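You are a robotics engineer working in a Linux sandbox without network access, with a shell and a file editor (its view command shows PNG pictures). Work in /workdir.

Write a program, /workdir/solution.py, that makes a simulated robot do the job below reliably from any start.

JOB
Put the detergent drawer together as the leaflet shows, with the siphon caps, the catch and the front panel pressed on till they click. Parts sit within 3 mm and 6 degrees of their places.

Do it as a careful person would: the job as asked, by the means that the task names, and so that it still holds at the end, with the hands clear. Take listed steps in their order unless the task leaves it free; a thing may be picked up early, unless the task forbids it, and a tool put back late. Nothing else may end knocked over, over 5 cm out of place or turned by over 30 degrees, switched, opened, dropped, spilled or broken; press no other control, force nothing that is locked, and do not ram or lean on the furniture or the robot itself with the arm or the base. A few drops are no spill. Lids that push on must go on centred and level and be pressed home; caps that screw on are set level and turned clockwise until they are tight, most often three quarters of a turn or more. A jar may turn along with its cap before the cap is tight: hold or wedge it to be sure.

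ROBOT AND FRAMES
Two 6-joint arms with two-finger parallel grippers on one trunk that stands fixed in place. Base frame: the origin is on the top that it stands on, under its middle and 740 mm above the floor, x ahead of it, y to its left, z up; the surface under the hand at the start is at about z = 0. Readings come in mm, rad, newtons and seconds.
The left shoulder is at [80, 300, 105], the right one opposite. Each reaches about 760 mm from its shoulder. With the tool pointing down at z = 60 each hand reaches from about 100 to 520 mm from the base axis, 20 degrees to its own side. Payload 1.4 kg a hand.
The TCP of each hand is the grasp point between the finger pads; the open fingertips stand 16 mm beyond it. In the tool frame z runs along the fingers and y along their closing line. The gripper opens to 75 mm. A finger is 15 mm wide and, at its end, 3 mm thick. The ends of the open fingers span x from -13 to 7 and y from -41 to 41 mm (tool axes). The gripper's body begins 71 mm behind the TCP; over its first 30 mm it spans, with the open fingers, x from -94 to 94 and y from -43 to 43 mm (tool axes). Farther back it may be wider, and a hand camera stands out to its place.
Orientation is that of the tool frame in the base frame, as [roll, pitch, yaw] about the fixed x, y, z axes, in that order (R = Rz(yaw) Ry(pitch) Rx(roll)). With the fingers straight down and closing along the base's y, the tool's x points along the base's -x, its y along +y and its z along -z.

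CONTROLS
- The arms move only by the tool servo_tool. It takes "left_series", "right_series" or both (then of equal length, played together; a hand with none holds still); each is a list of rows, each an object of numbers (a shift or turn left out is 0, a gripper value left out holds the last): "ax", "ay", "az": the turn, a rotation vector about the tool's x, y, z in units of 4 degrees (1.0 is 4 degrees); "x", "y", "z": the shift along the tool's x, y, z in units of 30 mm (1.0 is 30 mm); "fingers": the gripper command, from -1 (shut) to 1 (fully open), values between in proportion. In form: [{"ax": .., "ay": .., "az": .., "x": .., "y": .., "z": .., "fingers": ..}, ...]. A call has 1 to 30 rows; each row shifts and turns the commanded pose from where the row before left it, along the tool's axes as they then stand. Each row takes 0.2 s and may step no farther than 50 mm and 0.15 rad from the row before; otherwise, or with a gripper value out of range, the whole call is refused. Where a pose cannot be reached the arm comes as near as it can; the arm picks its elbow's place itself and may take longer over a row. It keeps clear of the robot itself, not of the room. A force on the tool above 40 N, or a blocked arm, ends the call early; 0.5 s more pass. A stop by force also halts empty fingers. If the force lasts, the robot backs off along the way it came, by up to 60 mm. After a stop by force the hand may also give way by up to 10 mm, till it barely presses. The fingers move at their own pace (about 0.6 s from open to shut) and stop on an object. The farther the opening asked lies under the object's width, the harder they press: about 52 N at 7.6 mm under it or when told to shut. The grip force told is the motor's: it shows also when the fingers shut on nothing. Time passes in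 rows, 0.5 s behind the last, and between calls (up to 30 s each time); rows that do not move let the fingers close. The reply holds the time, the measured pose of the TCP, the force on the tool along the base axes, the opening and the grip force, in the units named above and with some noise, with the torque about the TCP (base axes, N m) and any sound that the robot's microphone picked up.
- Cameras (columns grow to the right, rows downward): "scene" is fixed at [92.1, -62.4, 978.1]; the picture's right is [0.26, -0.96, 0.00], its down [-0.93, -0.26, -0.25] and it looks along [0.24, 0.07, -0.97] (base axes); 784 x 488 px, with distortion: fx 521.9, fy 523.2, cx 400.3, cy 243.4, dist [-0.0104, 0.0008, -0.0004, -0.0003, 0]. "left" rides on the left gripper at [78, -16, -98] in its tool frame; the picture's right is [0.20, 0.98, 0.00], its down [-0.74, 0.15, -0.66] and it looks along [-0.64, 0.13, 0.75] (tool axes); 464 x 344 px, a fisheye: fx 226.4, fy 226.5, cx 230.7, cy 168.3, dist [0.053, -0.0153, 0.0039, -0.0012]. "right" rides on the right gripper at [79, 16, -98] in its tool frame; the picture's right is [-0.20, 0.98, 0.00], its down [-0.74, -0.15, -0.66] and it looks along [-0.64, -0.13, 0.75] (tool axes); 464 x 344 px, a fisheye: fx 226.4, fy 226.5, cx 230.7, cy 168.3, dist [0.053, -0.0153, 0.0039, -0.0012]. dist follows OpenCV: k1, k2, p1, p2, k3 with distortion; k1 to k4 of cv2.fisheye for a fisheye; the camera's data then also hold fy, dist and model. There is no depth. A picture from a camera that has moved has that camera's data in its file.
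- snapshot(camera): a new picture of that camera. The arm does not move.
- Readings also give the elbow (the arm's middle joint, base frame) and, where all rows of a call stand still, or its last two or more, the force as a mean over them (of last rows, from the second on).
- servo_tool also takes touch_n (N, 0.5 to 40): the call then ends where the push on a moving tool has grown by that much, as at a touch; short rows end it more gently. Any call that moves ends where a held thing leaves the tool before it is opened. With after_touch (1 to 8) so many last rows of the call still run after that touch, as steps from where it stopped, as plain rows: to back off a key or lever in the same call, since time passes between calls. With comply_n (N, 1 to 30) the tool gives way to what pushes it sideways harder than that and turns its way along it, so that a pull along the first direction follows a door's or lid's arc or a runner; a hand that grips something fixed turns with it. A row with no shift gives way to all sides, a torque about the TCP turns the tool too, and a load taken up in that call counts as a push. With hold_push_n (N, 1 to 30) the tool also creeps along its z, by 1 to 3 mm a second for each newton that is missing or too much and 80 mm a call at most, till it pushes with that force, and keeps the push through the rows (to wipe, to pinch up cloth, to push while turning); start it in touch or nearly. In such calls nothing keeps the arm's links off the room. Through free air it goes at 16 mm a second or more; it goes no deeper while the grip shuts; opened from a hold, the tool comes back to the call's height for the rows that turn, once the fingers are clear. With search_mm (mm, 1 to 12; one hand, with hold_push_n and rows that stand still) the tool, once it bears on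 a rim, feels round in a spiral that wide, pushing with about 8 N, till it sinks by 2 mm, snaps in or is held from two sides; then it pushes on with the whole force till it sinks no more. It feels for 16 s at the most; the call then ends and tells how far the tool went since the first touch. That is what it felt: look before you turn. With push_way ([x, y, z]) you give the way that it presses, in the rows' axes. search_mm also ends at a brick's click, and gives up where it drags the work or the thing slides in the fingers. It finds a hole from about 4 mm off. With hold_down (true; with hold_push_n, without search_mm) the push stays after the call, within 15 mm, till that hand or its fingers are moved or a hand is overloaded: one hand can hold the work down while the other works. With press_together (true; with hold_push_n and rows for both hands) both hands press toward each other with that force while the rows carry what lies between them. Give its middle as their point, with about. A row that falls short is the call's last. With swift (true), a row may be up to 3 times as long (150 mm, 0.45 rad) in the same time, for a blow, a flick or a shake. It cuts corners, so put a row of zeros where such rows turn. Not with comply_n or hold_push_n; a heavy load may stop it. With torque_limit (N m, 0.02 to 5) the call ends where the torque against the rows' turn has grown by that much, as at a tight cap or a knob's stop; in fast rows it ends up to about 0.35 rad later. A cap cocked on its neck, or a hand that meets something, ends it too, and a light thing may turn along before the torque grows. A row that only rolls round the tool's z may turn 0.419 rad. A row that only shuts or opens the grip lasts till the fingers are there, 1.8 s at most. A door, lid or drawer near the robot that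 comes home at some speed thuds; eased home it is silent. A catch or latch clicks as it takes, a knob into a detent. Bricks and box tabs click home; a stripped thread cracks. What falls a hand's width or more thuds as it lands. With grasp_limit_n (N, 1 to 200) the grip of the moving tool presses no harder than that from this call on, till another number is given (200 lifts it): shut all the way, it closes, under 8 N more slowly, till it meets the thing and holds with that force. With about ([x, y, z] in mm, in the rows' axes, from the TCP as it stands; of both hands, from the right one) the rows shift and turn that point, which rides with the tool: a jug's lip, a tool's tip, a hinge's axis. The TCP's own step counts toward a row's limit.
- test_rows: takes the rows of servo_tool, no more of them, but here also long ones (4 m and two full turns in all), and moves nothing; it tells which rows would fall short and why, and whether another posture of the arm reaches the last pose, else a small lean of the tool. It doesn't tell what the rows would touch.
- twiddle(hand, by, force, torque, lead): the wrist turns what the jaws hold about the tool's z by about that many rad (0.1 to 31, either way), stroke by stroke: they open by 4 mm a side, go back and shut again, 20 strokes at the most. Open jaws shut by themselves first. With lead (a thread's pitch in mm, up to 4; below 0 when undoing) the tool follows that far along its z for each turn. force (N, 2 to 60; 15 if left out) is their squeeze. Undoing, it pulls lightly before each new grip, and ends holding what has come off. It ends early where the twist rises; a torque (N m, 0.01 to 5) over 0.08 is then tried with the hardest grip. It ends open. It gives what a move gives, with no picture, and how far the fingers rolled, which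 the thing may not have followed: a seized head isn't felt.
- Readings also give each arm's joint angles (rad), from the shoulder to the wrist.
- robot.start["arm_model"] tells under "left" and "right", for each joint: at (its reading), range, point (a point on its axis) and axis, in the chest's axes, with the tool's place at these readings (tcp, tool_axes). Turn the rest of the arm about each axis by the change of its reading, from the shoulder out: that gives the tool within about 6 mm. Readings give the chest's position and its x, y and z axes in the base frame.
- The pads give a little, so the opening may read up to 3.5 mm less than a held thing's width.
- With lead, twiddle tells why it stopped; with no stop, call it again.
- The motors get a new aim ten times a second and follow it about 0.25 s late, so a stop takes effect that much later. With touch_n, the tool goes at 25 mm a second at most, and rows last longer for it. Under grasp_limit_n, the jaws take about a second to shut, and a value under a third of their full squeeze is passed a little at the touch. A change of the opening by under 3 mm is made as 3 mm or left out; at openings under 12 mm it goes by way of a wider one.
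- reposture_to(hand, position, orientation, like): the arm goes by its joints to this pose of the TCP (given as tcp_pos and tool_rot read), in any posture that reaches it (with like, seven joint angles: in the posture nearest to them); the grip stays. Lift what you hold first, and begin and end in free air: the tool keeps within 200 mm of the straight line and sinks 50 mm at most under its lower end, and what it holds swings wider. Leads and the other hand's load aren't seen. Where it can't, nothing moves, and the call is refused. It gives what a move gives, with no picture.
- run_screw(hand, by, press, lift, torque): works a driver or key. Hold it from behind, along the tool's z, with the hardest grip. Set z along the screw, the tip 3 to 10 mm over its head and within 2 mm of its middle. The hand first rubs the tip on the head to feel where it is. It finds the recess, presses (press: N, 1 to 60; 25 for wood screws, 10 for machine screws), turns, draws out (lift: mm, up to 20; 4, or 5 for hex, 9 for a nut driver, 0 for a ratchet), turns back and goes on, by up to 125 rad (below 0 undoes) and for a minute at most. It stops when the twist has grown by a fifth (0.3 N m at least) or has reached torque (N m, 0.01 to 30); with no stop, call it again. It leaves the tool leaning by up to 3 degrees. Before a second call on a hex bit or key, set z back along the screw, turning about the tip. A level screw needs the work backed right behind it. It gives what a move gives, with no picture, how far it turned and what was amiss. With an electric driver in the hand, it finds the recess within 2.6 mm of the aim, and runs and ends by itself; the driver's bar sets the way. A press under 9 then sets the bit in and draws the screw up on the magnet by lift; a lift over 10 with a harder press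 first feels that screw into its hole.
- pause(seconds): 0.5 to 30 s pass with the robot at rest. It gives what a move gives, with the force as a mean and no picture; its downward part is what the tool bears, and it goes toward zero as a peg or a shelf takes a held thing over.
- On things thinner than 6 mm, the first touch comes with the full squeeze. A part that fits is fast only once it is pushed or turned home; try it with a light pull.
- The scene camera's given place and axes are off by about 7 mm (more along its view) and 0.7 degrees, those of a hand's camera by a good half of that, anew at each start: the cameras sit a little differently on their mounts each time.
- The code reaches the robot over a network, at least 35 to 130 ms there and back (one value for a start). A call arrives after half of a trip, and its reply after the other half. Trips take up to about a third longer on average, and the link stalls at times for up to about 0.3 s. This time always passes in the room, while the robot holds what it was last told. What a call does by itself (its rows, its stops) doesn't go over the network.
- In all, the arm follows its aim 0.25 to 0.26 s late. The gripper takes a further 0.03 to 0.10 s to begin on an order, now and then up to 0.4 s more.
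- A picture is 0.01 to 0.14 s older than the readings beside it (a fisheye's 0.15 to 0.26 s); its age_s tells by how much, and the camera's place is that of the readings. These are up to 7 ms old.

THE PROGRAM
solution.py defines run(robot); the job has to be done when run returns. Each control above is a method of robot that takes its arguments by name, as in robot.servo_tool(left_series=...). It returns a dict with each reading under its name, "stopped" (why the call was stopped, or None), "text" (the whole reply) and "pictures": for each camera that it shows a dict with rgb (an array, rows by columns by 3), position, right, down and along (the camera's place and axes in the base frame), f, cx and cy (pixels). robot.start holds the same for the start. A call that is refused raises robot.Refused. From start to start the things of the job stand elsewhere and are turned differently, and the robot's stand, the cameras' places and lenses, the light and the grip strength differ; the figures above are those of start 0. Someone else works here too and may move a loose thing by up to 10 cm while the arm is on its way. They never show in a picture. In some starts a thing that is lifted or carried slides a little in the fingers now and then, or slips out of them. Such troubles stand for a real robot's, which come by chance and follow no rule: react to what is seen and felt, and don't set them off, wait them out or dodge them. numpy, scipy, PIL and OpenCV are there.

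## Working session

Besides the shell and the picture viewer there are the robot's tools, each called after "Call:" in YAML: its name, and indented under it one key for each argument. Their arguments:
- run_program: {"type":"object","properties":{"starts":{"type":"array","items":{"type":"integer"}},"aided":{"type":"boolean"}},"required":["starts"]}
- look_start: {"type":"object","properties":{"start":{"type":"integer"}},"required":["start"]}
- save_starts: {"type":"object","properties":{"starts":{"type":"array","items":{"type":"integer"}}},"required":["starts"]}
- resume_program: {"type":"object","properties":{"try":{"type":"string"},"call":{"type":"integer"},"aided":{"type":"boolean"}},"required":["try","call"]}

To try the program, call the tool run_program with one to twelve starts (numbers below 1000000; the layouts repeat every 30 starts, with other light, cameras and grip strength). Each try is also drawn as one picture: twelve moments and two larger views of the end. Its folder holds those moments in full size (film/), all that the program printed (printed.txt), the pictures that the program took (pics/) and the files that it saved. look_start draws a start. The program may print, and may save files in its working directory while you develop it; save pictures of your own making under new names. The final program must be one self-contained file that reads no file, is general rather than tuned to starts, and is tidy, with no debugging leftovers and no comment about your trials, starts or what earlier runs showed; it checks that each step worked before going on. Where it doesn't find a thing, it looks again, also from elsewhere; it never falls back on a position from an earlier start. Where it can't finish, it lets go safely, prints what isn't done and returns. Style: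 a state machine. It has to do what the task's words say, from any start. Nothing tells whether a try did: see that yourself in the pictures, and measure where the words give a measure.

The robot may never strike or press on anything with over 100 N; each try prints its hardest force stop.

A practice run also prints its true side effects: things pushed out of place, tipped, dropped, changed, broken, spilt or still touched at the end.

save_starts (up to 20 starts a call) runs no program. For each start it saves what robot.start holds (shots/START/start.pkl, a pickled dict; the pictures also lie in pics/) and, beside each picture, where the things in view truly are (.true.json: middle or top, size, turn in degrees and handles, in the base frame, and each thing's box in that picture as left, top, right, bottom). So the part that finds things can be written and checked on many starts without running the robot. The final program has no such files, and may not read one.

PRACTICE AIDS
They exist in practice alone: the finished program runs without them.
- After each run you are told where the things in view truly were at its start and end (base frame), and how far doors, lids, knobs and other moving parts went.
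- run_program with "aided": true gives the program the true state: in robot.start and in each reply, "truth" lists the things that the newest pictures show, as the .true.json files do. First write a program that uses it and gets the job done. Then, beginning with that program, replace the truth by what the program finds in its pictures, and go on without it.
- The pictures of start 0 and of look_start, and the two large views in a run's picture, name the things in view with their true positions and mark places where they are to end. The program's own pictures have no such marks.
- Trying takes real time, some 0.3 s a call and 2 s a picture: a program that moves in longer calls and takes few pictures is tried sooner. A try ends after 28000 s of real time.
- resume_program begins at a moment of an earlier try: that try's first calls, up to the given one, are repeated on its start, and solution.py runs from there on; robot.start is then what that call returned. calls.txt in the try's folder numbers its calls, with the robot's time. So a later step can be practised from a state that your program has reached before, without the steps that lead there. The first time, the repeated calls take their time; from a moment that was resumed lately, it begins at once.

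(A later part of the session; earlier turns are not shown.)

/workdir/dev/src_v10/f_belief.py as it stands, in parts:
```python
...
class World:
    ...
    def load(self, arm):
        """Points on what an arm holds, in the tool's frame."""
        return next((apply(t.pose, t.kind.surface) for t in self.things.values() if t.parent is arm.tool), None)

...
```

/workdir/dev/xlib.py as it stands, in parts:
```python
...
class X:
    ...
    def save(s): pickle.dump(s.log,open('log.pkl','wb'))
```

Call:
run_program:
  starts: [300,301,302,303,304,305,306,307,308,309,310,311]
  aided: false

```text
start 300: the program ran to its end; ended at 680 s after 382 calls; force stops 0; side effects: none; picture: runs/034_start300/film.png
truly, at the start (base frame, mm): detergent drawer middle [278.0, 41.0, 23.0], turned -73.0 degrees; softener cup middle [57.0, -114.0, 28.0], turned -145.0 degrees; bleach cup middle [472.0, -24.0, 28.0], turned -19.0 degrees; tablet basket middle [310.0, 374.0, 28.0], turned 64.0 degrees; liquid gate middle [348.0, -260.0, 37.0], turned -90.0 degrees; siphon cap middle [241.0, -213.0, 34.0], turned -108.0 degrees; siphon cap middle [347.0, -171.0, 14.0], turned -56.0 degrees; release catch middle [316.0, -101.0, 14.0], turned -91.0 degrees; drawer front panel middle [234.0, 243.0, 15.0], turned 159.0 degrees; detergent drawer leaflet middle [654.0, 38.0, 133.0], turned -93.0 degrees
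truly, at the end (base frame, mm): detergent drawer middle [283.0, 38.0, 23.0], turned -73.0 degrees; softener cup middle [234.0, -15.0, 32.0], turned -73.0 degrees; bleach cup middle [319.0, 11.0, 32.0], turned -73.0 degrees; tablet basket middle [201.0, 44.0, 32.0], turned -74.0 degrees; liquid gate middle [337.0, 85.0, 35.0], turned -73.0 degrees; siphon cap middle [234.0, -15.0, 43.0], turned 63.0 degrees; siphon cap middle [319.0, 11.0, 43.0], turned -68.0 degrees; release catch middle [381.0, 29.0, 48.0], turned -74.0 degrees; drawer front panel middle [163.0, 2.0, 36.0], turned -73.0 degrees
halted: left arm: it fell short

start 301: the program ran to its end; ended at 956 s after 512 calls; force stops 0; side effects: none; picture: runs/034_start301/film.png
truly, at the start (base frame, mm): detergent drawer middle [372.0, 3.0, 23.0], turned -93.0 degrees; softener cup middle [132.0, -94.0, 28.0], turned 139.0 degrees; bleach cup middle [442.0, 161.0, 28.0], turned -57.0 degrees; tablet basket middle [549.0, 34.0, 28.0], turned 9.0 degrees; liquid gate middle [398.0, -310.0, 37.0], turned -90.0 degrees; siphon cap middle [333.0, -229.0, 14.0], turned 23.0 degrees; siphon cap middle [541.0, -116.0, 14.0], turned 125.0 degrees; release catch middle [335.0, -110.0, 14.0], turned -61.0 degrees; drawer front panel middle [304.0, 233.0, 15.0], turned 94.0 degrees; detergent drawer leaflet middle [708.0, 37.0, 133.0], turned -88.0 degrees
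truly, at the end (base frame, mm): detergent drawer middle [375.0, 3.0, 23.0], turned -92.0 degrees; softener cup middle [313.0, -32.0, 32.0], turned 88.0 degrees; bleach cup middle [400.0, -34.0, 32.0], turned -92.0 degrees; tablet basket middle [300.0, 35.0, 32.0], turned -91.0 degrees; liquid gate middle [441.0, 31.0, 35.0], turned 88.0 degrees; siphon cap middle [400.0, -34.0, 43.0], turned 118.0 degrees; siphon cap middle [313.0, -32.0, 43.0], turned -113.0 degrees; release catch middle [466.0, -37.0, 48.0], turned -92.0 degrees; drawer front panel middle [250.0, 7.0, 36.0], turned -92.0 degrees
halted: left arm: stopped in row 9 (left hand): the held thing left the tool; the commanded pose is now the measured one

start 302: the program ran to its end; ended at 739 s after 404 calls; force stops 0; side effects: none; picture: runs/034_start302/film.png
truly, at the start (base frame, mm): detergent drawer middle [342.0, 124.0, 23.0], turned -90.0 degrees; softener cup middle [526.0, 73.0, 28.0], turned -152.0 degrees; bleach cup middle [358.0, 366.0, 28.0], turned -31.0 degrees; tablet basket middle [486.0, 383.0, 28.0], turned 35.0 degrees; liquid gate middle [398.0, -160.0, 37.0], turned -90.0 degrees; siphon cap middle [205.0, -109.0, 14.0], turned -62.0 degrees; siphon cap middle [434.0, -57.0, 14.0], turned 10.0 degrees; release catch middle [424.0, 6.0, 10.0], turned 12.0 degrees; drawer front panel middle [224.0, 270.0, 15.0], turned -2.0 degrees; detergent drawer leaflet middle [696.0, 153.0, 133.0], turned -92.0 degrees
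truly, at the end (base frame, mm): detergent drawer middle [344.0, 127.0, 23.0], turned -90.0 degrees; softener cup middle [283.0, 91.0, 32.0], turned -90.0 degrees; bleach cup middle [371.0, 91.0, 32.0], turned -91.0 degrees; tablet basket middle [268.0, 157.0, 32.0], turned 89.0 degrees; liquid gate middle [410.0, 156.0, 35.0], turned -90.0 degrees; siphon cap middle [371.0, 91.0, 43.0], turned -152.0 degrees; siphon cap middle [283.0, 91.0, 43.0], turned 78.0 degrees; release catch middle [436.0, 90.0, 48.0], turned 90.0 degrees; drawer front panel middle [219.0, 128.0, 36.0], turned -90.0 degrees

start 303: the program ran to its end; ended at 755 s after 444 calls; force stops 0; side effects: none; picture: runs/034_start303/film.png
truly, at the start (base frame, mm): detergent drawer middle [310.0, 14.0, 23.0], turned -71.0 degrees; softener cup middle [300.0, -149.0, 28.0], turned 117.0 degrees; bleach cup middle [341.0, 259.0, 28.0], turned -72.0 degrees; tablet basket middle [531.0, 207.0, 28.0], turned -55.0 degrees; liquid gate middle [398.0, -310.0, 37.0], turned -90.0 degrees; siphon cap middle [160.0, -153.0, 14.0], turned -93.0 degrees; siphon cap middle [529.0, -91.0, 14.0], turned 30.0 degrees; release catch middle [527.0, -4.0, 14.0], turned -83.0 degrees; drawer front panel middle [246.0, 224.0, 15.0], turned 92.0 degrees; detergent drawer leaflet middle [712.0, -42.0, 133.0], turned -90.0 degrees
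truly, at the end (base frame, mm): detergent drawer middle [224.0, 21.0, 23.0], turned -70.0 degrees; softener cup middle [178.0, -33.0, 32.0], turned 110.0 degrees; bleach cup middle [262.0, -4.0, 32.0], turned 110.0 degrees; tablet basket middle [142.0, 24.0, 32.0], turned -70.0 degrees; liquid gate middle [276.0, 71.0, 35.0], turned -71.0 degrees; siphon cap middle [178.0, -33.0, 43.0], turned 60.0 degrees; siphon cap middle [262.0, -4.0, 43.0], turned 174.0 degrees; release catch middle [323.0, 18.0, 48.0], turned -70.0 degrees; drawer front panel middle [106.0, -21.0, 36.0], turned -70.0 degrees

start 304: the program ran to its end; ended at 764 s after 425 calls; force stops 0; side effects: none; picture: runs/034_start304/film.png
truly, at the start (base frame, mm): detergent drawer middle [347.0, 60.0, 23.0], turned -98.0 degrees; softener cup middle [161.0, -123.0, 28.0], turned -139.0 degrees; bleach cup middle [464.0, 238.0, 28.0], turned -18.0 degrees; tablet basket middle [556.0, 384.0, 28.0], turned -63.0 degrees; liquid gate middle [398.0, -210.0, 37.0], turned -90.0 degrees; siphon cap middle [323.0, -177.0, 14.0], turned -158.0 degrees; siphon cap middle [463.0, -141.0, 34.0], turned -79.0 degrees; release catch middle [510.0, -20.0, 10.0], turned -162.0 degrees; drawer front panel middle [266.0, 211.0, 15.0], turned 6.0 degrees; detergent drawer leaflet middle [670.0, 53.0, 133.0], turned -83.0 degrees
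truly, at the end (base frame, mm): detergent drawer middle [348.0, 57.0, 23.0], turned -98.0 degrees; softener cup middle [282.0, 29.0, 32.0], turned -98.0 degrees; bleach cup middle [369.0, 17.0, 32.0], turned -98.0 degrees; tablet basket middle [277.0, 96.0, 32.0], turned -98.0 degrees; liquid gate middle [417.0, 78.0, 35.0], turned -98.0 degrees; siphon cap middle [369.0, 17.0, 43.0], turned -143.0 degrees; siphon cap middle [282.0, 29.0, 43.0], turned -34.0 degrees; release catch middle [435.0, 8.0, 48.0], turned -98.0 degrees; drawer front panel middle [224.0, 74.0, 36.0], turned -98.0 degrees
halted: right arm: stopped in row 3 (right hand): the arm was blocked; the commanded pose is now the measured one

start 305: the program ran to its end; ended at 650 s after 372 calls; force stops 0; side effects: none; picture: runs/034_start305/film.png
truly, at the start (base frame, mm): detergent drawer middle [282.0, 110.0, 23.0], turned -90.0 degrees; softener cup middle [127.0, -23.0, 28.0], turned -55.0 degrees; bleach cup middle [338.0, 489.0, 28.0], turned 89.0 degrees; tablet basket middle [423.0, 389.0, 28.0], turned -176.0 degrees; liquid gate middle [348.0, -210.0, 37.0], turned -90.0 degrees; siphon cap middle [159.0, -104.0, 34.0], turned -115.0 degrees; siphon cap middle [276.0, -112.0, 34.0], turned -58.0 degrees; release catch middle [332.0, -90.0, 14.0], turned -70.0 degrees; drawer front panel middle [321.0, 316.0, 15.0], turned 75.0 degrees; detergent drawer leaflet middle [588.0, 32.0, 133.0], turned -85.0 degrees
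truly, at the end (base frame, mm): detergent drawer middle [285.0, 108.0, 23.0], turned -90.0 degrees; softener cup middle [225.0, 72.0, 32.0], turned 90.0 degrees; bleach cup middle [312.0, 72.0, 32.0], turned -90.0 degrees; tablet basket middle [209.0, 137.0, 32.0], turned -90.0 degrees; liquid gate middle [351.0, 137.0, 35.0], turned -90.0 degrees; siphon cap middle [312.0, 72.0, 43.0], turned 66.0 degrees; siphon cap middle [225.0, 72.0, 43.0], turned 93.0 degrees; release catch middle [377.0, 71.0, 48.0], turned 89.0 degrees; drawer front panel middle [160.0, 107.0, 36.0], turned -90.0 degrees

start 306: the program ran to its end; ended at 732 s after 398 calls; force stops 0; side effects: none; picture: runs/034_start306/film.png
truly, at the start (base frame, mm): detergent drawer middle [330.0, 193.0, 23.0], turned -99.0 degrees; softener cup middle [543.0, -14.0, 28.0], turned -118.0 degrees; bleach cup middle [393.0, 356.0, 28.0], turned -177.0 degrees; tablet basket middle [546.0, 416.0, 28.0], turned 98.0 degrees; liquid gate middle [398.0, -110.0, 37.0], turned -90.0 degrees; siphon cap middle [272.0, 34.0, 34.0], turned -69.0 degrees; siphon cap middle [541.0, 114.0, 14.0], turned -121.0 degrees; release catch middle [384.0, 28.0, 14.0], turned -99.0 degrees; drawer front panel middle [296.0, 456.0, 36.0], turned -103.0 degrees; detergent drawer leaflet middle [710.0, 165.0, 133.0], turned -91.0 degrees
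truly, at the end (base frame, mm): detergent drawer middle [343.0, 194.0, 23.0], turned -98.0 degrees; softener cup middle [277.0, 166.0, 32.0], turned -98.0 degrees; bleach cup middle [365.0, 154.0, 32.0], turned 82.0 degrees; tablet basket middle [272.0, 235.0, 32.0], turned 82.0 degrees; liquid gate middle [412.0, 214.0, 35.0], turned -98.0 degrees; siphon cap middle [277.0, 166.0, 43.0], turned 108.0 degrees; siphon cap middle [365.0, 154.0, 43.0], turned 82.0 degrees; release catch middle [429.0, 145.0, 48.0], turned 82.0 degrees; drawer front panel middle [219.0, 212.0, 36.0], turned -98.0 degrees

start 307: the program ran to its end; ended at 974 s after 554 calls; force stops 0; side effects: none; picture: runs/034_start307/film.png
truly, at the start (base frame, mm): detergent drawer middle [338.0, 124.0, 23.0], turned -115.0 degrees; softener cup middle [529.0, -113.0, 28.0], turned -17.0 degrees; bleach cup middle [483.0, 324.0, 28.0], turned 125.0 degrees; tablet basket middle [388.0, 293.0, 28.0], turned -85.0 degrees; liquid gate middle [398.0, -210.0, 37.0], turned -90.0 degrees; siphon cap middle [333.0, -92.0, 34.0], turned -82.0 degrees; siphon cap middle [457.0, -117.0, 34.0], turned -82.0 degrees; release catch middle [402.0, -60.0, 10.0], turned -46.0 degrees; drawer front panel middle [219.0, 373.0, 15.0], turned -30.0 degrees; detergent drawer leaflet middle [689.0, 29.0, 133.0], turned -89.0 degrees
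truly, at the end (base frame, mm): detergent drawer middle [357.0, 128.0, 23.0], turned -113.0 degrees; softener cup middle [286.0, 118.0, 32.0], turned 67.0 degrees; bleach cup middle [368.0, 84.0, 32.0], turned 66.0 degrees; tablet basket middle [299.0, 185.0, 32.0], turned -113.0 degrees; liquid gate middle [429.0, 129.0, 35.0], turned -113.0 degrees; siphon cap middle [286.0, 118.0, 43.0], turned -62.0 degrees; siphon cap middle [368.0, 84.0, 43.0], turned 50.0 degrees; release catch middle [427.0, 58.0, 48.0], turned -114.0 degrees; drawer front panel middle [242.0, 178.0, 36.0], turned -113.0 degrees

start 308: the program ran to its end; ended at 656 s after 363 calls; force stops 0; side effects: none; picture: runs/034_start308/film.png
truly, at the start (base frame, mm): detergent drawer middle [357.0, -302.0, 23.0], turned -101.0 degrees; softener cup middle [140.0, -440.0, 28.0], turned 176.0 degrees; bleach cup middle [347.0, -146.0, 28.0], turned -99.0 degrees; tablet basket middle [546.0, -98.0, 28.0], turned -49.0 degrees; liquid gate middle [398.0, -610.0, 37.0], turned -90.0 degrees; siphon cap middle [201.0, -534.0, 14.0], turned -88.0 degrees; siphon cap middle [473.0, -448.0, 34.0], turned -80.0 degrees; release catch middle [292.0, -443.0, 14.0], turned -114.0 degrees; drawer front panel middle [197.0, -90.0, 15.0], turned 135.0 degrees
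truly, at the end (base frame, mm): detergent drawer middle [366.0, -299.0, 23.0], turned -101.0 degrees; softener cup middle [299.0, -324.0, 32.0], turned -101.0 degrees; bleach cup middle [386.0, -340.0, 32.0], turned -101.0 degrees; tablet basket middle [297.0, -255.0, 32.0], turned -101.0 degrees; liquid gate middle [436.0, -282.0, 35.0], turned 79.0 degrees; siphon cap middle [386.0, -340.0, 43.0], turned 64.0 degrees; siphon cap middle [299.0, -324.0, 43.0], turned 150.0 degrees; release catch middle [449.0, -352.0, 48.0], turned -101.0 degrees; drawer front panel middle [243.0, -275.0, 36.0], turned -101.0 degrees

start 309: the program ran to its end; ended at 704 s after 382 calls; force stops 0; side effects: none; picture: runs/034_start309/film.png
truly, at the start (base frame, mm): detergent drawer middle [315.0, -23.0, 23.0], turned -91.0 degrees; softener cup middle [516.0, 41.0, 28.0], turned -145.0 degrees; bleach cup middle [373.0, 253.0, 28.0], turned -85.0 degrees; tablet basket middle [149.0, 182.0, 28.0], turned -45.0 degrees; liquid gate middle [398.0, -310.0, 37.0], turned -90.0 degrees; siphon cap middle [194.0, -182.0, 34.0], turned -96.0 degrees; siphon cap middle [352.0, -228.0, 34.0], turned -67.0 degrees; release catch middle [263.0, -130.0, 14.0], turned -70.0 degrees; drawer front panel middle [362.0, 145.0, 15.0], turned 170.0 degrees; detergent drawer leaflet middle [707.0, 22.0, 133.0], turned -90.0 degrees
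truly, at the end (base frame, mm): detergent drawer middle [322.0, -27.0, 23.0], turned -92.0 degrees; softener cup middle [260.0, -63.0, 32.0], turned -92.0 degrees; bleach cup middle [348.0, -64.0, 32.0], turned -92.0 degrees; tablet basket middle [247.0, 4.0, 32.0], turned -92.0 degrees; liquid gate middle [389.0, 0.0, 35.0], turned 88.0 degrees; siphon cap middle [260.0, -63.0, 43.0], turned 122.0 degrees; siphon cap middle [348.0, -64.0, 43.0], turned -53.0 degrees; release catch middle [413.0, -66.0, 48.0], turned -91.0 degrees; drawer front panel middle [197.0, -24.0, 36.0], turned -92.0 degrees

start 310: the program ran to its end; ended at 807 s after 430 calls; force stops 0; side effects: none; picture: runs/034_start310/film.png
truly, at the start (base frame, mm): detergent drawer middle [266.0, 41.0, 23.0], turned -83.0 degrees; softener cup middle [329.0, -123.0, 28.0], turned 47.0 degrees; bleach cup middle [496.0, 89.0, 28.0], turned -63.0 degrees; tablet basket middle [434.0, 263.0, 28.0], turned 104.0 degrees; liquid gate middle [398.0, -310.0, 37.0], turned -90.0 degrees; siphon cap middle [217.0, -228.0, 34.0], turned -112.0 degrees; siphon cap middle [438.0, -221.0, 14.0], turned -134.0 degrees; release catch middle [452.0, -52.0, 10.0], turned 35.0 degrees; drawer front panel middle [298.0, 280.0, 36.0], turned -67.0 degrees; detergent drawer leaflet middle [669.0, -64.0, 133.0], turned -85.0 degrees
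truly, at the end (base frame, mm): detergent drawer middle [268.0, 37.0, 23.0], turned -83.0 degrees; softener cup middle [212.0, -7.0, 32.0], turned 97.0 degrees; bleach cup middle [299.0, 5.0, 32.0], turned -83.0 degrees; tablet basket middle [188.0, 57.0, 32.0], turned 97.0 degrees; liquid gate middle [329.0, 74.0, 35.0], turned 97.0 degrees; siphon cap middle [299.0, 5.0, 43.0], turned 75.0 degrees; siphon cap middle [212.0, -7.0, 43.0], turned -12.0 degrees; release catch middle [364.0, 13.0, 48.0], turned -82.0 degrees; drawer front panel middle [144.0, 21.0, 36.0], turned -83.0 degrees

start 311: the program ran to its end; ended at 647 s after 382 calls; force stops 0; side effects: none; picture: runs/034_start311/film.png
truly, at the start (base frame, mm): detergent drawer middle [362.0, 6.0, 23.0], turned -88.0 degrees; softener cup middle [535.0, -203.0, 28.0], turned 155.0 degrees; bleach cup middle [509.0, 238.0, 28.0], turned -153.0 degrees; tablet basket middle [416.0, 146.0, 28.0], turned -27.0 degrees; liquid gate middle [398.0, -310.0, 37.0], turned -90.0 degrees; siphon cap middle [315.0, -287.0, 34.0], turned -127.0 degrees; siphon cap middle [487.0, -109.0, 34.0], turned -95.0 degrees; release catch middle [432.0, -162.0, 14.0], turned -83.0 degrees; drawer front panel middle [266.0, 251.0, 15.0], turned 64.0 degrees; detergent drawer leaflet middle [700.0, 22.0, 133.0], turned -89.0 degrees
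truly, at the end (base frame, mm): detergent drawer middle [364.0, 14.0, 23.0], turned -88.0 degrees; softener cup middle [304.0, -24.0, 32.0], turned 92.0 degrees; bleach cup middle [393.0, -20.0, 32.0], turned -88.0 degrees; tablet basket middle [286.0, 41.0, 32.0], turned -88.0 degrees; liquid gate middle [428.0, 46.0, 35.0], turned -88.0 degrees; siphon cap middle [393.0, -20.0, 43.0], turned 135.0 degrees; siphon cap middle [304.0, -24.0, 43.0], turned -75.0 degrees; release catch middle [457.0, -18.0, 48.0], turned -88.0 degrees; drawer front panel middle [239.0, 9.0, 36.0], turned -88.0 degrees
```

```bash
cd /workdir; cmp solution.py dev/final_034.py && echo same; ls runs | tail -15; ls runs/034_start303 runs/034_start303/film; cat runs/034_start303/printed.txt
```

```text
same
033_start269
033_start297
033_start299
034_start300
034_start301
034_start302
034_start303
034_start304
034_start305
034_start306
034_start307
034_start308
034_start309
034_start310
034_start311
runs/034_start303:
calls.txt
film
film.png
pics
printed.txt
solution.py

runs/034_start303/film:
00_0s.png
01_38s.png
02_58s.png
03_98s.png
04_130s.png
05_189s.png
06_235s.png
07_331s.png
08_413s.png
09_575s.png
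10_676s.png
11_755s.png
```

View /workdir/runs/034_start303/film.png

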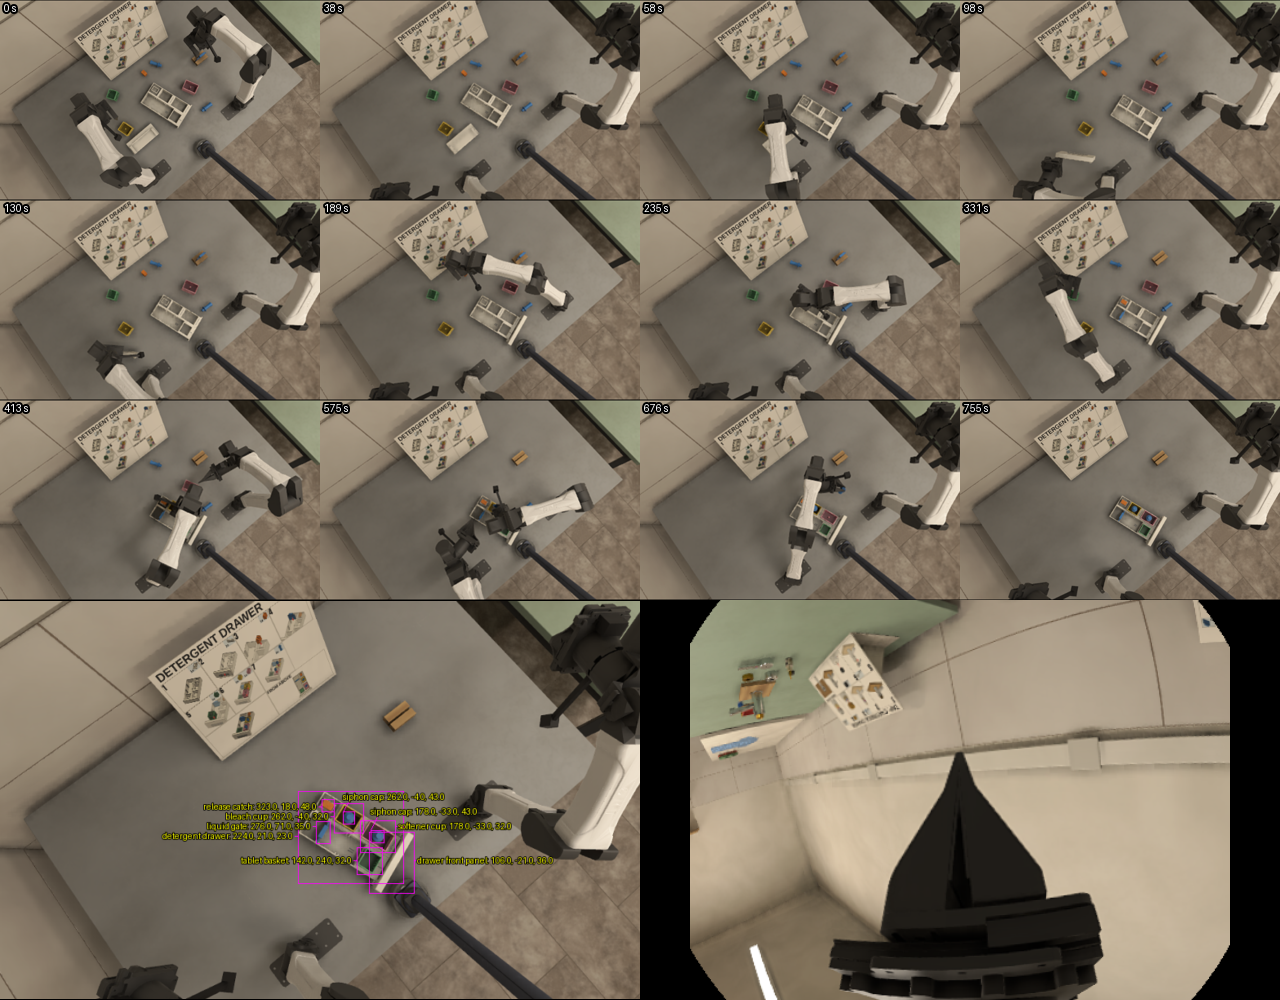

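```bash
cd /workdir; head -40 runs/034_start303/calls.txt | cut -c1-260; ls runs/034_start303/pics | head -60
```

```text
1 6.4 s servo_tool
2 12.6 s servo_tool
3 12.6 s snapshot
4 21.1 s snapshot
5 21.8 s snapshot
6 26.0 s servo_tool
7 26.0 s snapshot
8 30.1 s servo_tool
9 33.7 s servo_tool
10 33.7 s snapshot
11 37.6 s servo_tool
12 37.6 s snapshot
13 45.3 s servo_tool
14 45.3 s snapshot
15 48.7 s servo_tool
16 50.9 s servo_tool
17 50.9 s snapshot
18 52.8 s servo_tool
19 52.8 s snapshot
20 54.1 s servo_tool
21 57.7 s servo_tool
22 57.7 s snapshot
23 62.8 s servo_tool
24 62.8 s snapshot
25 64.9 s servo_tool
26 67.1 s servo_tool
27 67.2 s snapshot
28 69.4 s servo_tool
29 69.5 s snapshot
30 71.1 s servo_tool
31 72.2 s servo_tool
32 73.4 s servo_tool
33 76.2 s servo_tool
34 76.2 s snapshot
35 80.5 s servo_tool
36 80.5 s snapshot
37 82.4 s servo_tool
38 84.6 s servo_tool
39 84.6 s snapshot
40 86.3 s servo_tool
000_left.json
000_left.png
000_right.json
000_right.png
000_scene.json
000_scene.png
005_scene.json
005_scene.png
006_left.json
006_left.png
008_right.json
008_right.png
010_left.json
010_left.png
014_right.json
014_right.png
017_scene.json
017_scene.png
020_left.json
020_left.png
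024_left.json
024_left.png
026_left.json
026_left.png
030_left.json
030_left.png
033_left.json
033_left.png
036_left.json
036_left.png
039_left.json
039_left.png
045_left.json
045_left.png
047_left.json
047_left.png
051_left.json
051_left.png
053_left.json
053_left.png
057_left.json
057_left.png
060_left.json
060_left.png
063_left.json
063_left.png
071_left.json
071_left.png
073_left.json
073_left.png
076_left.json
076_left.png
079_left.json
079_left.png
081_left.json
081_left.png
084_left.json
084_left.png
087_left.json
087_left.png
```

```bash
cd /workdir; cat dev/measure.py | head -70
```

```text
"""measure.py: reads lines 'start: drawer x y z t; soft ...' (nine things in the tool's order) from stdin"""
import sys,numpy as np
names=['soft','bleach','basket','gate','capA','capB','catch','panel']
homes={'soft':(36.5,-61.5,32),'bleach':(36.5,26.7,32),'basket':(-29.5,-76.5,32),'gate':(-29.5,65.3,35),'catch':(36.45,92.2,48),'panel':(0,-125.9,36)}
for l in sys.stdin:
    if not l.strip(): continue
    s,r=l.split(':'); v=np.array([[float(x) for x in p.split()] for p in r.split(';')])
    a=np.radians(v[0,3]); R=np.array([[np.cos(a),-np.sin(a)],[np.sin(a),np.cos(a)]])
    out=[];worst=0;wt=0
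    for n,p in zip(names,v[1:]):
        loc=np.r_[R.T@(p[:2]-v[0,:2]),p[2]]
        if n.startswith('cap'):
            e=min(np.linalg.norm(np.r_[p[:2]-c[:2],p[2]-43]) for c in v[1:3]); t=0
        else:
            e=np.linalg.norm(loc-homes[n]); t=(p[3]-v[0,3]+(180 if n=='panel' else 90))%(360 if n=='panel' else 180)-(180 if n=='panel' else 90)
        out.append('%s %.1f/%d'%(n,e,t)); worst=max(worst,e); wt=max(wt,abs(t))
    print(s,'worst %.1f mm %d deg |'%(worst,wt),' '.join(out))
```

```bash
cd /workdir; cat > /tmp/m34.txt <<'EOF'
300: 283 38 23 -73; 234 -15 32 -73; 319 11 32 -73; 201 44 32 -74; 337 85 35 -73; 234 -15 43 0; 319 11 43 0; 381 29 48 -74; 163 2 36 -73
301: 375 3 23 -92; 313 -32 32 88; 400 -34 32 -92; 300 35 32 -91; 441 31 35 88; 400 -34 43 0; 313 -32 43 0; 466 -37 48 -92; 250 7 36 -92
302: 344 127 23 -90; 283 91 32 -90; 371 91 32 -91; 268 157 32 89; 410 156 35 -90; 371 91 43 0; 283 91 43 0; 436 90 48 90; 219 128 36 -90
303: 224 21 23 -70; 178 -33 32 110; 262 -4 32 110; 142 24 32 -70; 276 71 35 -71; 178 -33 43 0; 262 -4 43 0; 323 18 48 -70; 106 -21 36 -70
304: 348 57 23 -98; 282 29 32 -98; 369 17 32 -98; 277 96 32 -98; 417 78 35 -98; 369 17 43 0; 282 29 43 0; 435 8 48 -98; 224 74 36 -98
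305: 285 108 23 -90; 225 72 32 90; 312 72 32 -90; 209 137 32 -90; 351 137 35 -90; 312 72 43 0; 225 72 43 0; 377 71 48 89; 160 107 36 -90
306: 343 194 23 -98; 277 166 32 -98; 365 154 32 82; 272 235 32 82; 412 214 35 -98; 277 166 43 0; 365 154 43 0; 429 145 48 82; 219 212 36 -98
307: 357 128 23 -113; 286 118 32 67; 368 84 32 66; 299 185 32 -113; 429 129 35 -113; 286 118 43 0; 368 84 43 0; 427 58 48 -114; 242 178 36 -113
308: 366 -299 23 -101; 299 -324 32 -101; 386 -340 32 -101; 297 -255 32 -101; 436 -282 35 79; 386 -340 43 0; 299 -324 43 0; 449 -352 48 -101; 243 -275 36 -101
309: 322 -27 23 -92; 260 -63 32 -92; 348 -64 32 -92; 247 4 32 -92; 389 0 35 88; 260 -63 43 0; 348 -64 43 0; 413 -66 48 -91; 197 -24 36 -92
310: 268 37 23 -83; 212 -7 32 97; 299 5 32 -83; 188 57 32 97; 329 74 35 97; 299 5 43 0; 212 -7 43 0; 364 13 48 -82; 144 21 36 -83
311: 364 14 23 -88; 304 -24 32 92; 393 -20 32 -88; 286 41 32 -88; 428 46 35 -88; 393 -20 43 0; 304 -24 43 0; 457 -18 48 -88; 239 9 36 -88
EOF
python3 dev/measure.py < /tmp/m34.txt
python3 - <<'EOF'
from PIL import Image
import json,glob
d='/workdir/runs/034_start303/'
ims=[Image.open(d+p).convert('RGB') for p in ['pics/017_scene.png','pics/020_left.png','pics/024_left.png','pics/026_left.png','pics/030_left.png','film/01_38s.png','film/02_58s.png']]
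W=Image.new('RGB',(1400,344*2+440))
W.paste(ims[1],(0,0));W.paste(ims[2],(464,0));W.paste(ims[3],(928,0));W.paste(ims[4],(0,344))
W.paste(ims[0].resize((553,344)),(464,344))
W.paste(ims[5].resize((700,436)),(0,688));W.paste(ims[6].resize((700,436)),(700,688))
W.save('/workdir/view/a.png')
for p in ['020','024','026','030']:
    j=json.load(open(d+'pics/%s_left.json'%p)); print(p,{k:j[k] for k in j if k in('position','time_s','along')})
EOF
```

```text
300 worst 1.4 mm 1 deg | soft 0.9/0 bleach 0.2/0 basket 0.3/-1 gate 0.4/0 capA 0.0/0 capB 0.0/0 catch 1.4/-1 panel 0.9/0
301 worst 1.0 mm 1 deg | soft 1.0/0 bleach 0.6/0 basket 0.5/1 gate 0.8/0 capA 0.0/0 capB 0.0/0 catch 0.4/0 panel 0.9/0
302 worst 1.3 mm 1 deg | soft 0.7/0 bleach 0.6/-1 basket 0.7/-1 gate 0.9/0 capA 0.0/0 capB 0.0/0 catch 0.6/0 panel 1.3/0
303 worst 1.5 mm 1 deg | soft 1.5/0 bleach 0.5/0 basket 1.4/0 gate 0.7/-1 capA 0.0/0 capB 0.0/0 catch 0.3/0 panel 1.1/0
304 worst 1.1 mm 0 deg | soft 0.4/0 bleach 0.4/0 basket 1.1/0 gate 0.9/0 capA 0.0/0 capB 0.0/0 catch 0.8/0 panel 0.9/0
305 worst 1.6 mm 1 deg | soft 1.6/0 bleach 0.6/0 basket 0.7/0 gate 0.9/0 capA 0.0/0 capB 0.0/0 catch 0.6/-1 panel 1.3/0
306 worst 1.3 mm 0 deg | soft 0.4/0 bleach 0.7/0 basket 1.3/0 gate 0.3/0 capA 0.0/0 capB 0.0/0 catch 0.2/0 panel 0.8/0
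307 worst 1.2 mm 1 deg | soft 0.4/0 bleach 0.7/-1 basket 0.9/0 gate 0.7/0 capA 0.0/0 capB 0.0/0 catch 0.8/-1 panel 1.2/0
308 worst 1.0 mm 0 deg | soft 1.0/0 bleach 0.8/0 basket 0.6/0 gate 0.6/0 capA 0.0/0 capB 0.0/0 catch 0.7/0 panel 0.6/0
309 worst 1.8 mm 1 deg | soft 1.8/0 bleach 0.7/0 basket 1.2/0 gate 0.7/0 capA 0.0/0 capB 0.0/0 catch 0.7/1 panel 1.6/0
310 worst 1.2 mm 1 deg | soft 0.7/0 bleach 1.0/0 basket 0.5/0 gate 0.3/0 capA 0.0/0 capB 0.0/0 catch 0.9/1 panel 1.2/0
311 worst 1.9 mm 0 deg | soft 0.7/0 bleach 1.9/0 basket 0.6/0 gate 0.3/0 capA 0.0/0 capB 0.0/0 catch 1.3/0 panel 1.0/0
020 {'position': [193.6, 132.9, 226.4], 'along': [0.3887, 0.1588, -0.9076]}
024 {'position': [192.9, 133.5, 173.7], 'along': [0.3844, 0.1725, -0.9069]}
026 {'position': [193.3, 134.8, 156.5], 'along': [0.3854, 0.1642, -0.908]}
030 {'position': [180.3, 142.6, 250.2], 'along': [0.4897, 0.1018, -0.8659]}
```

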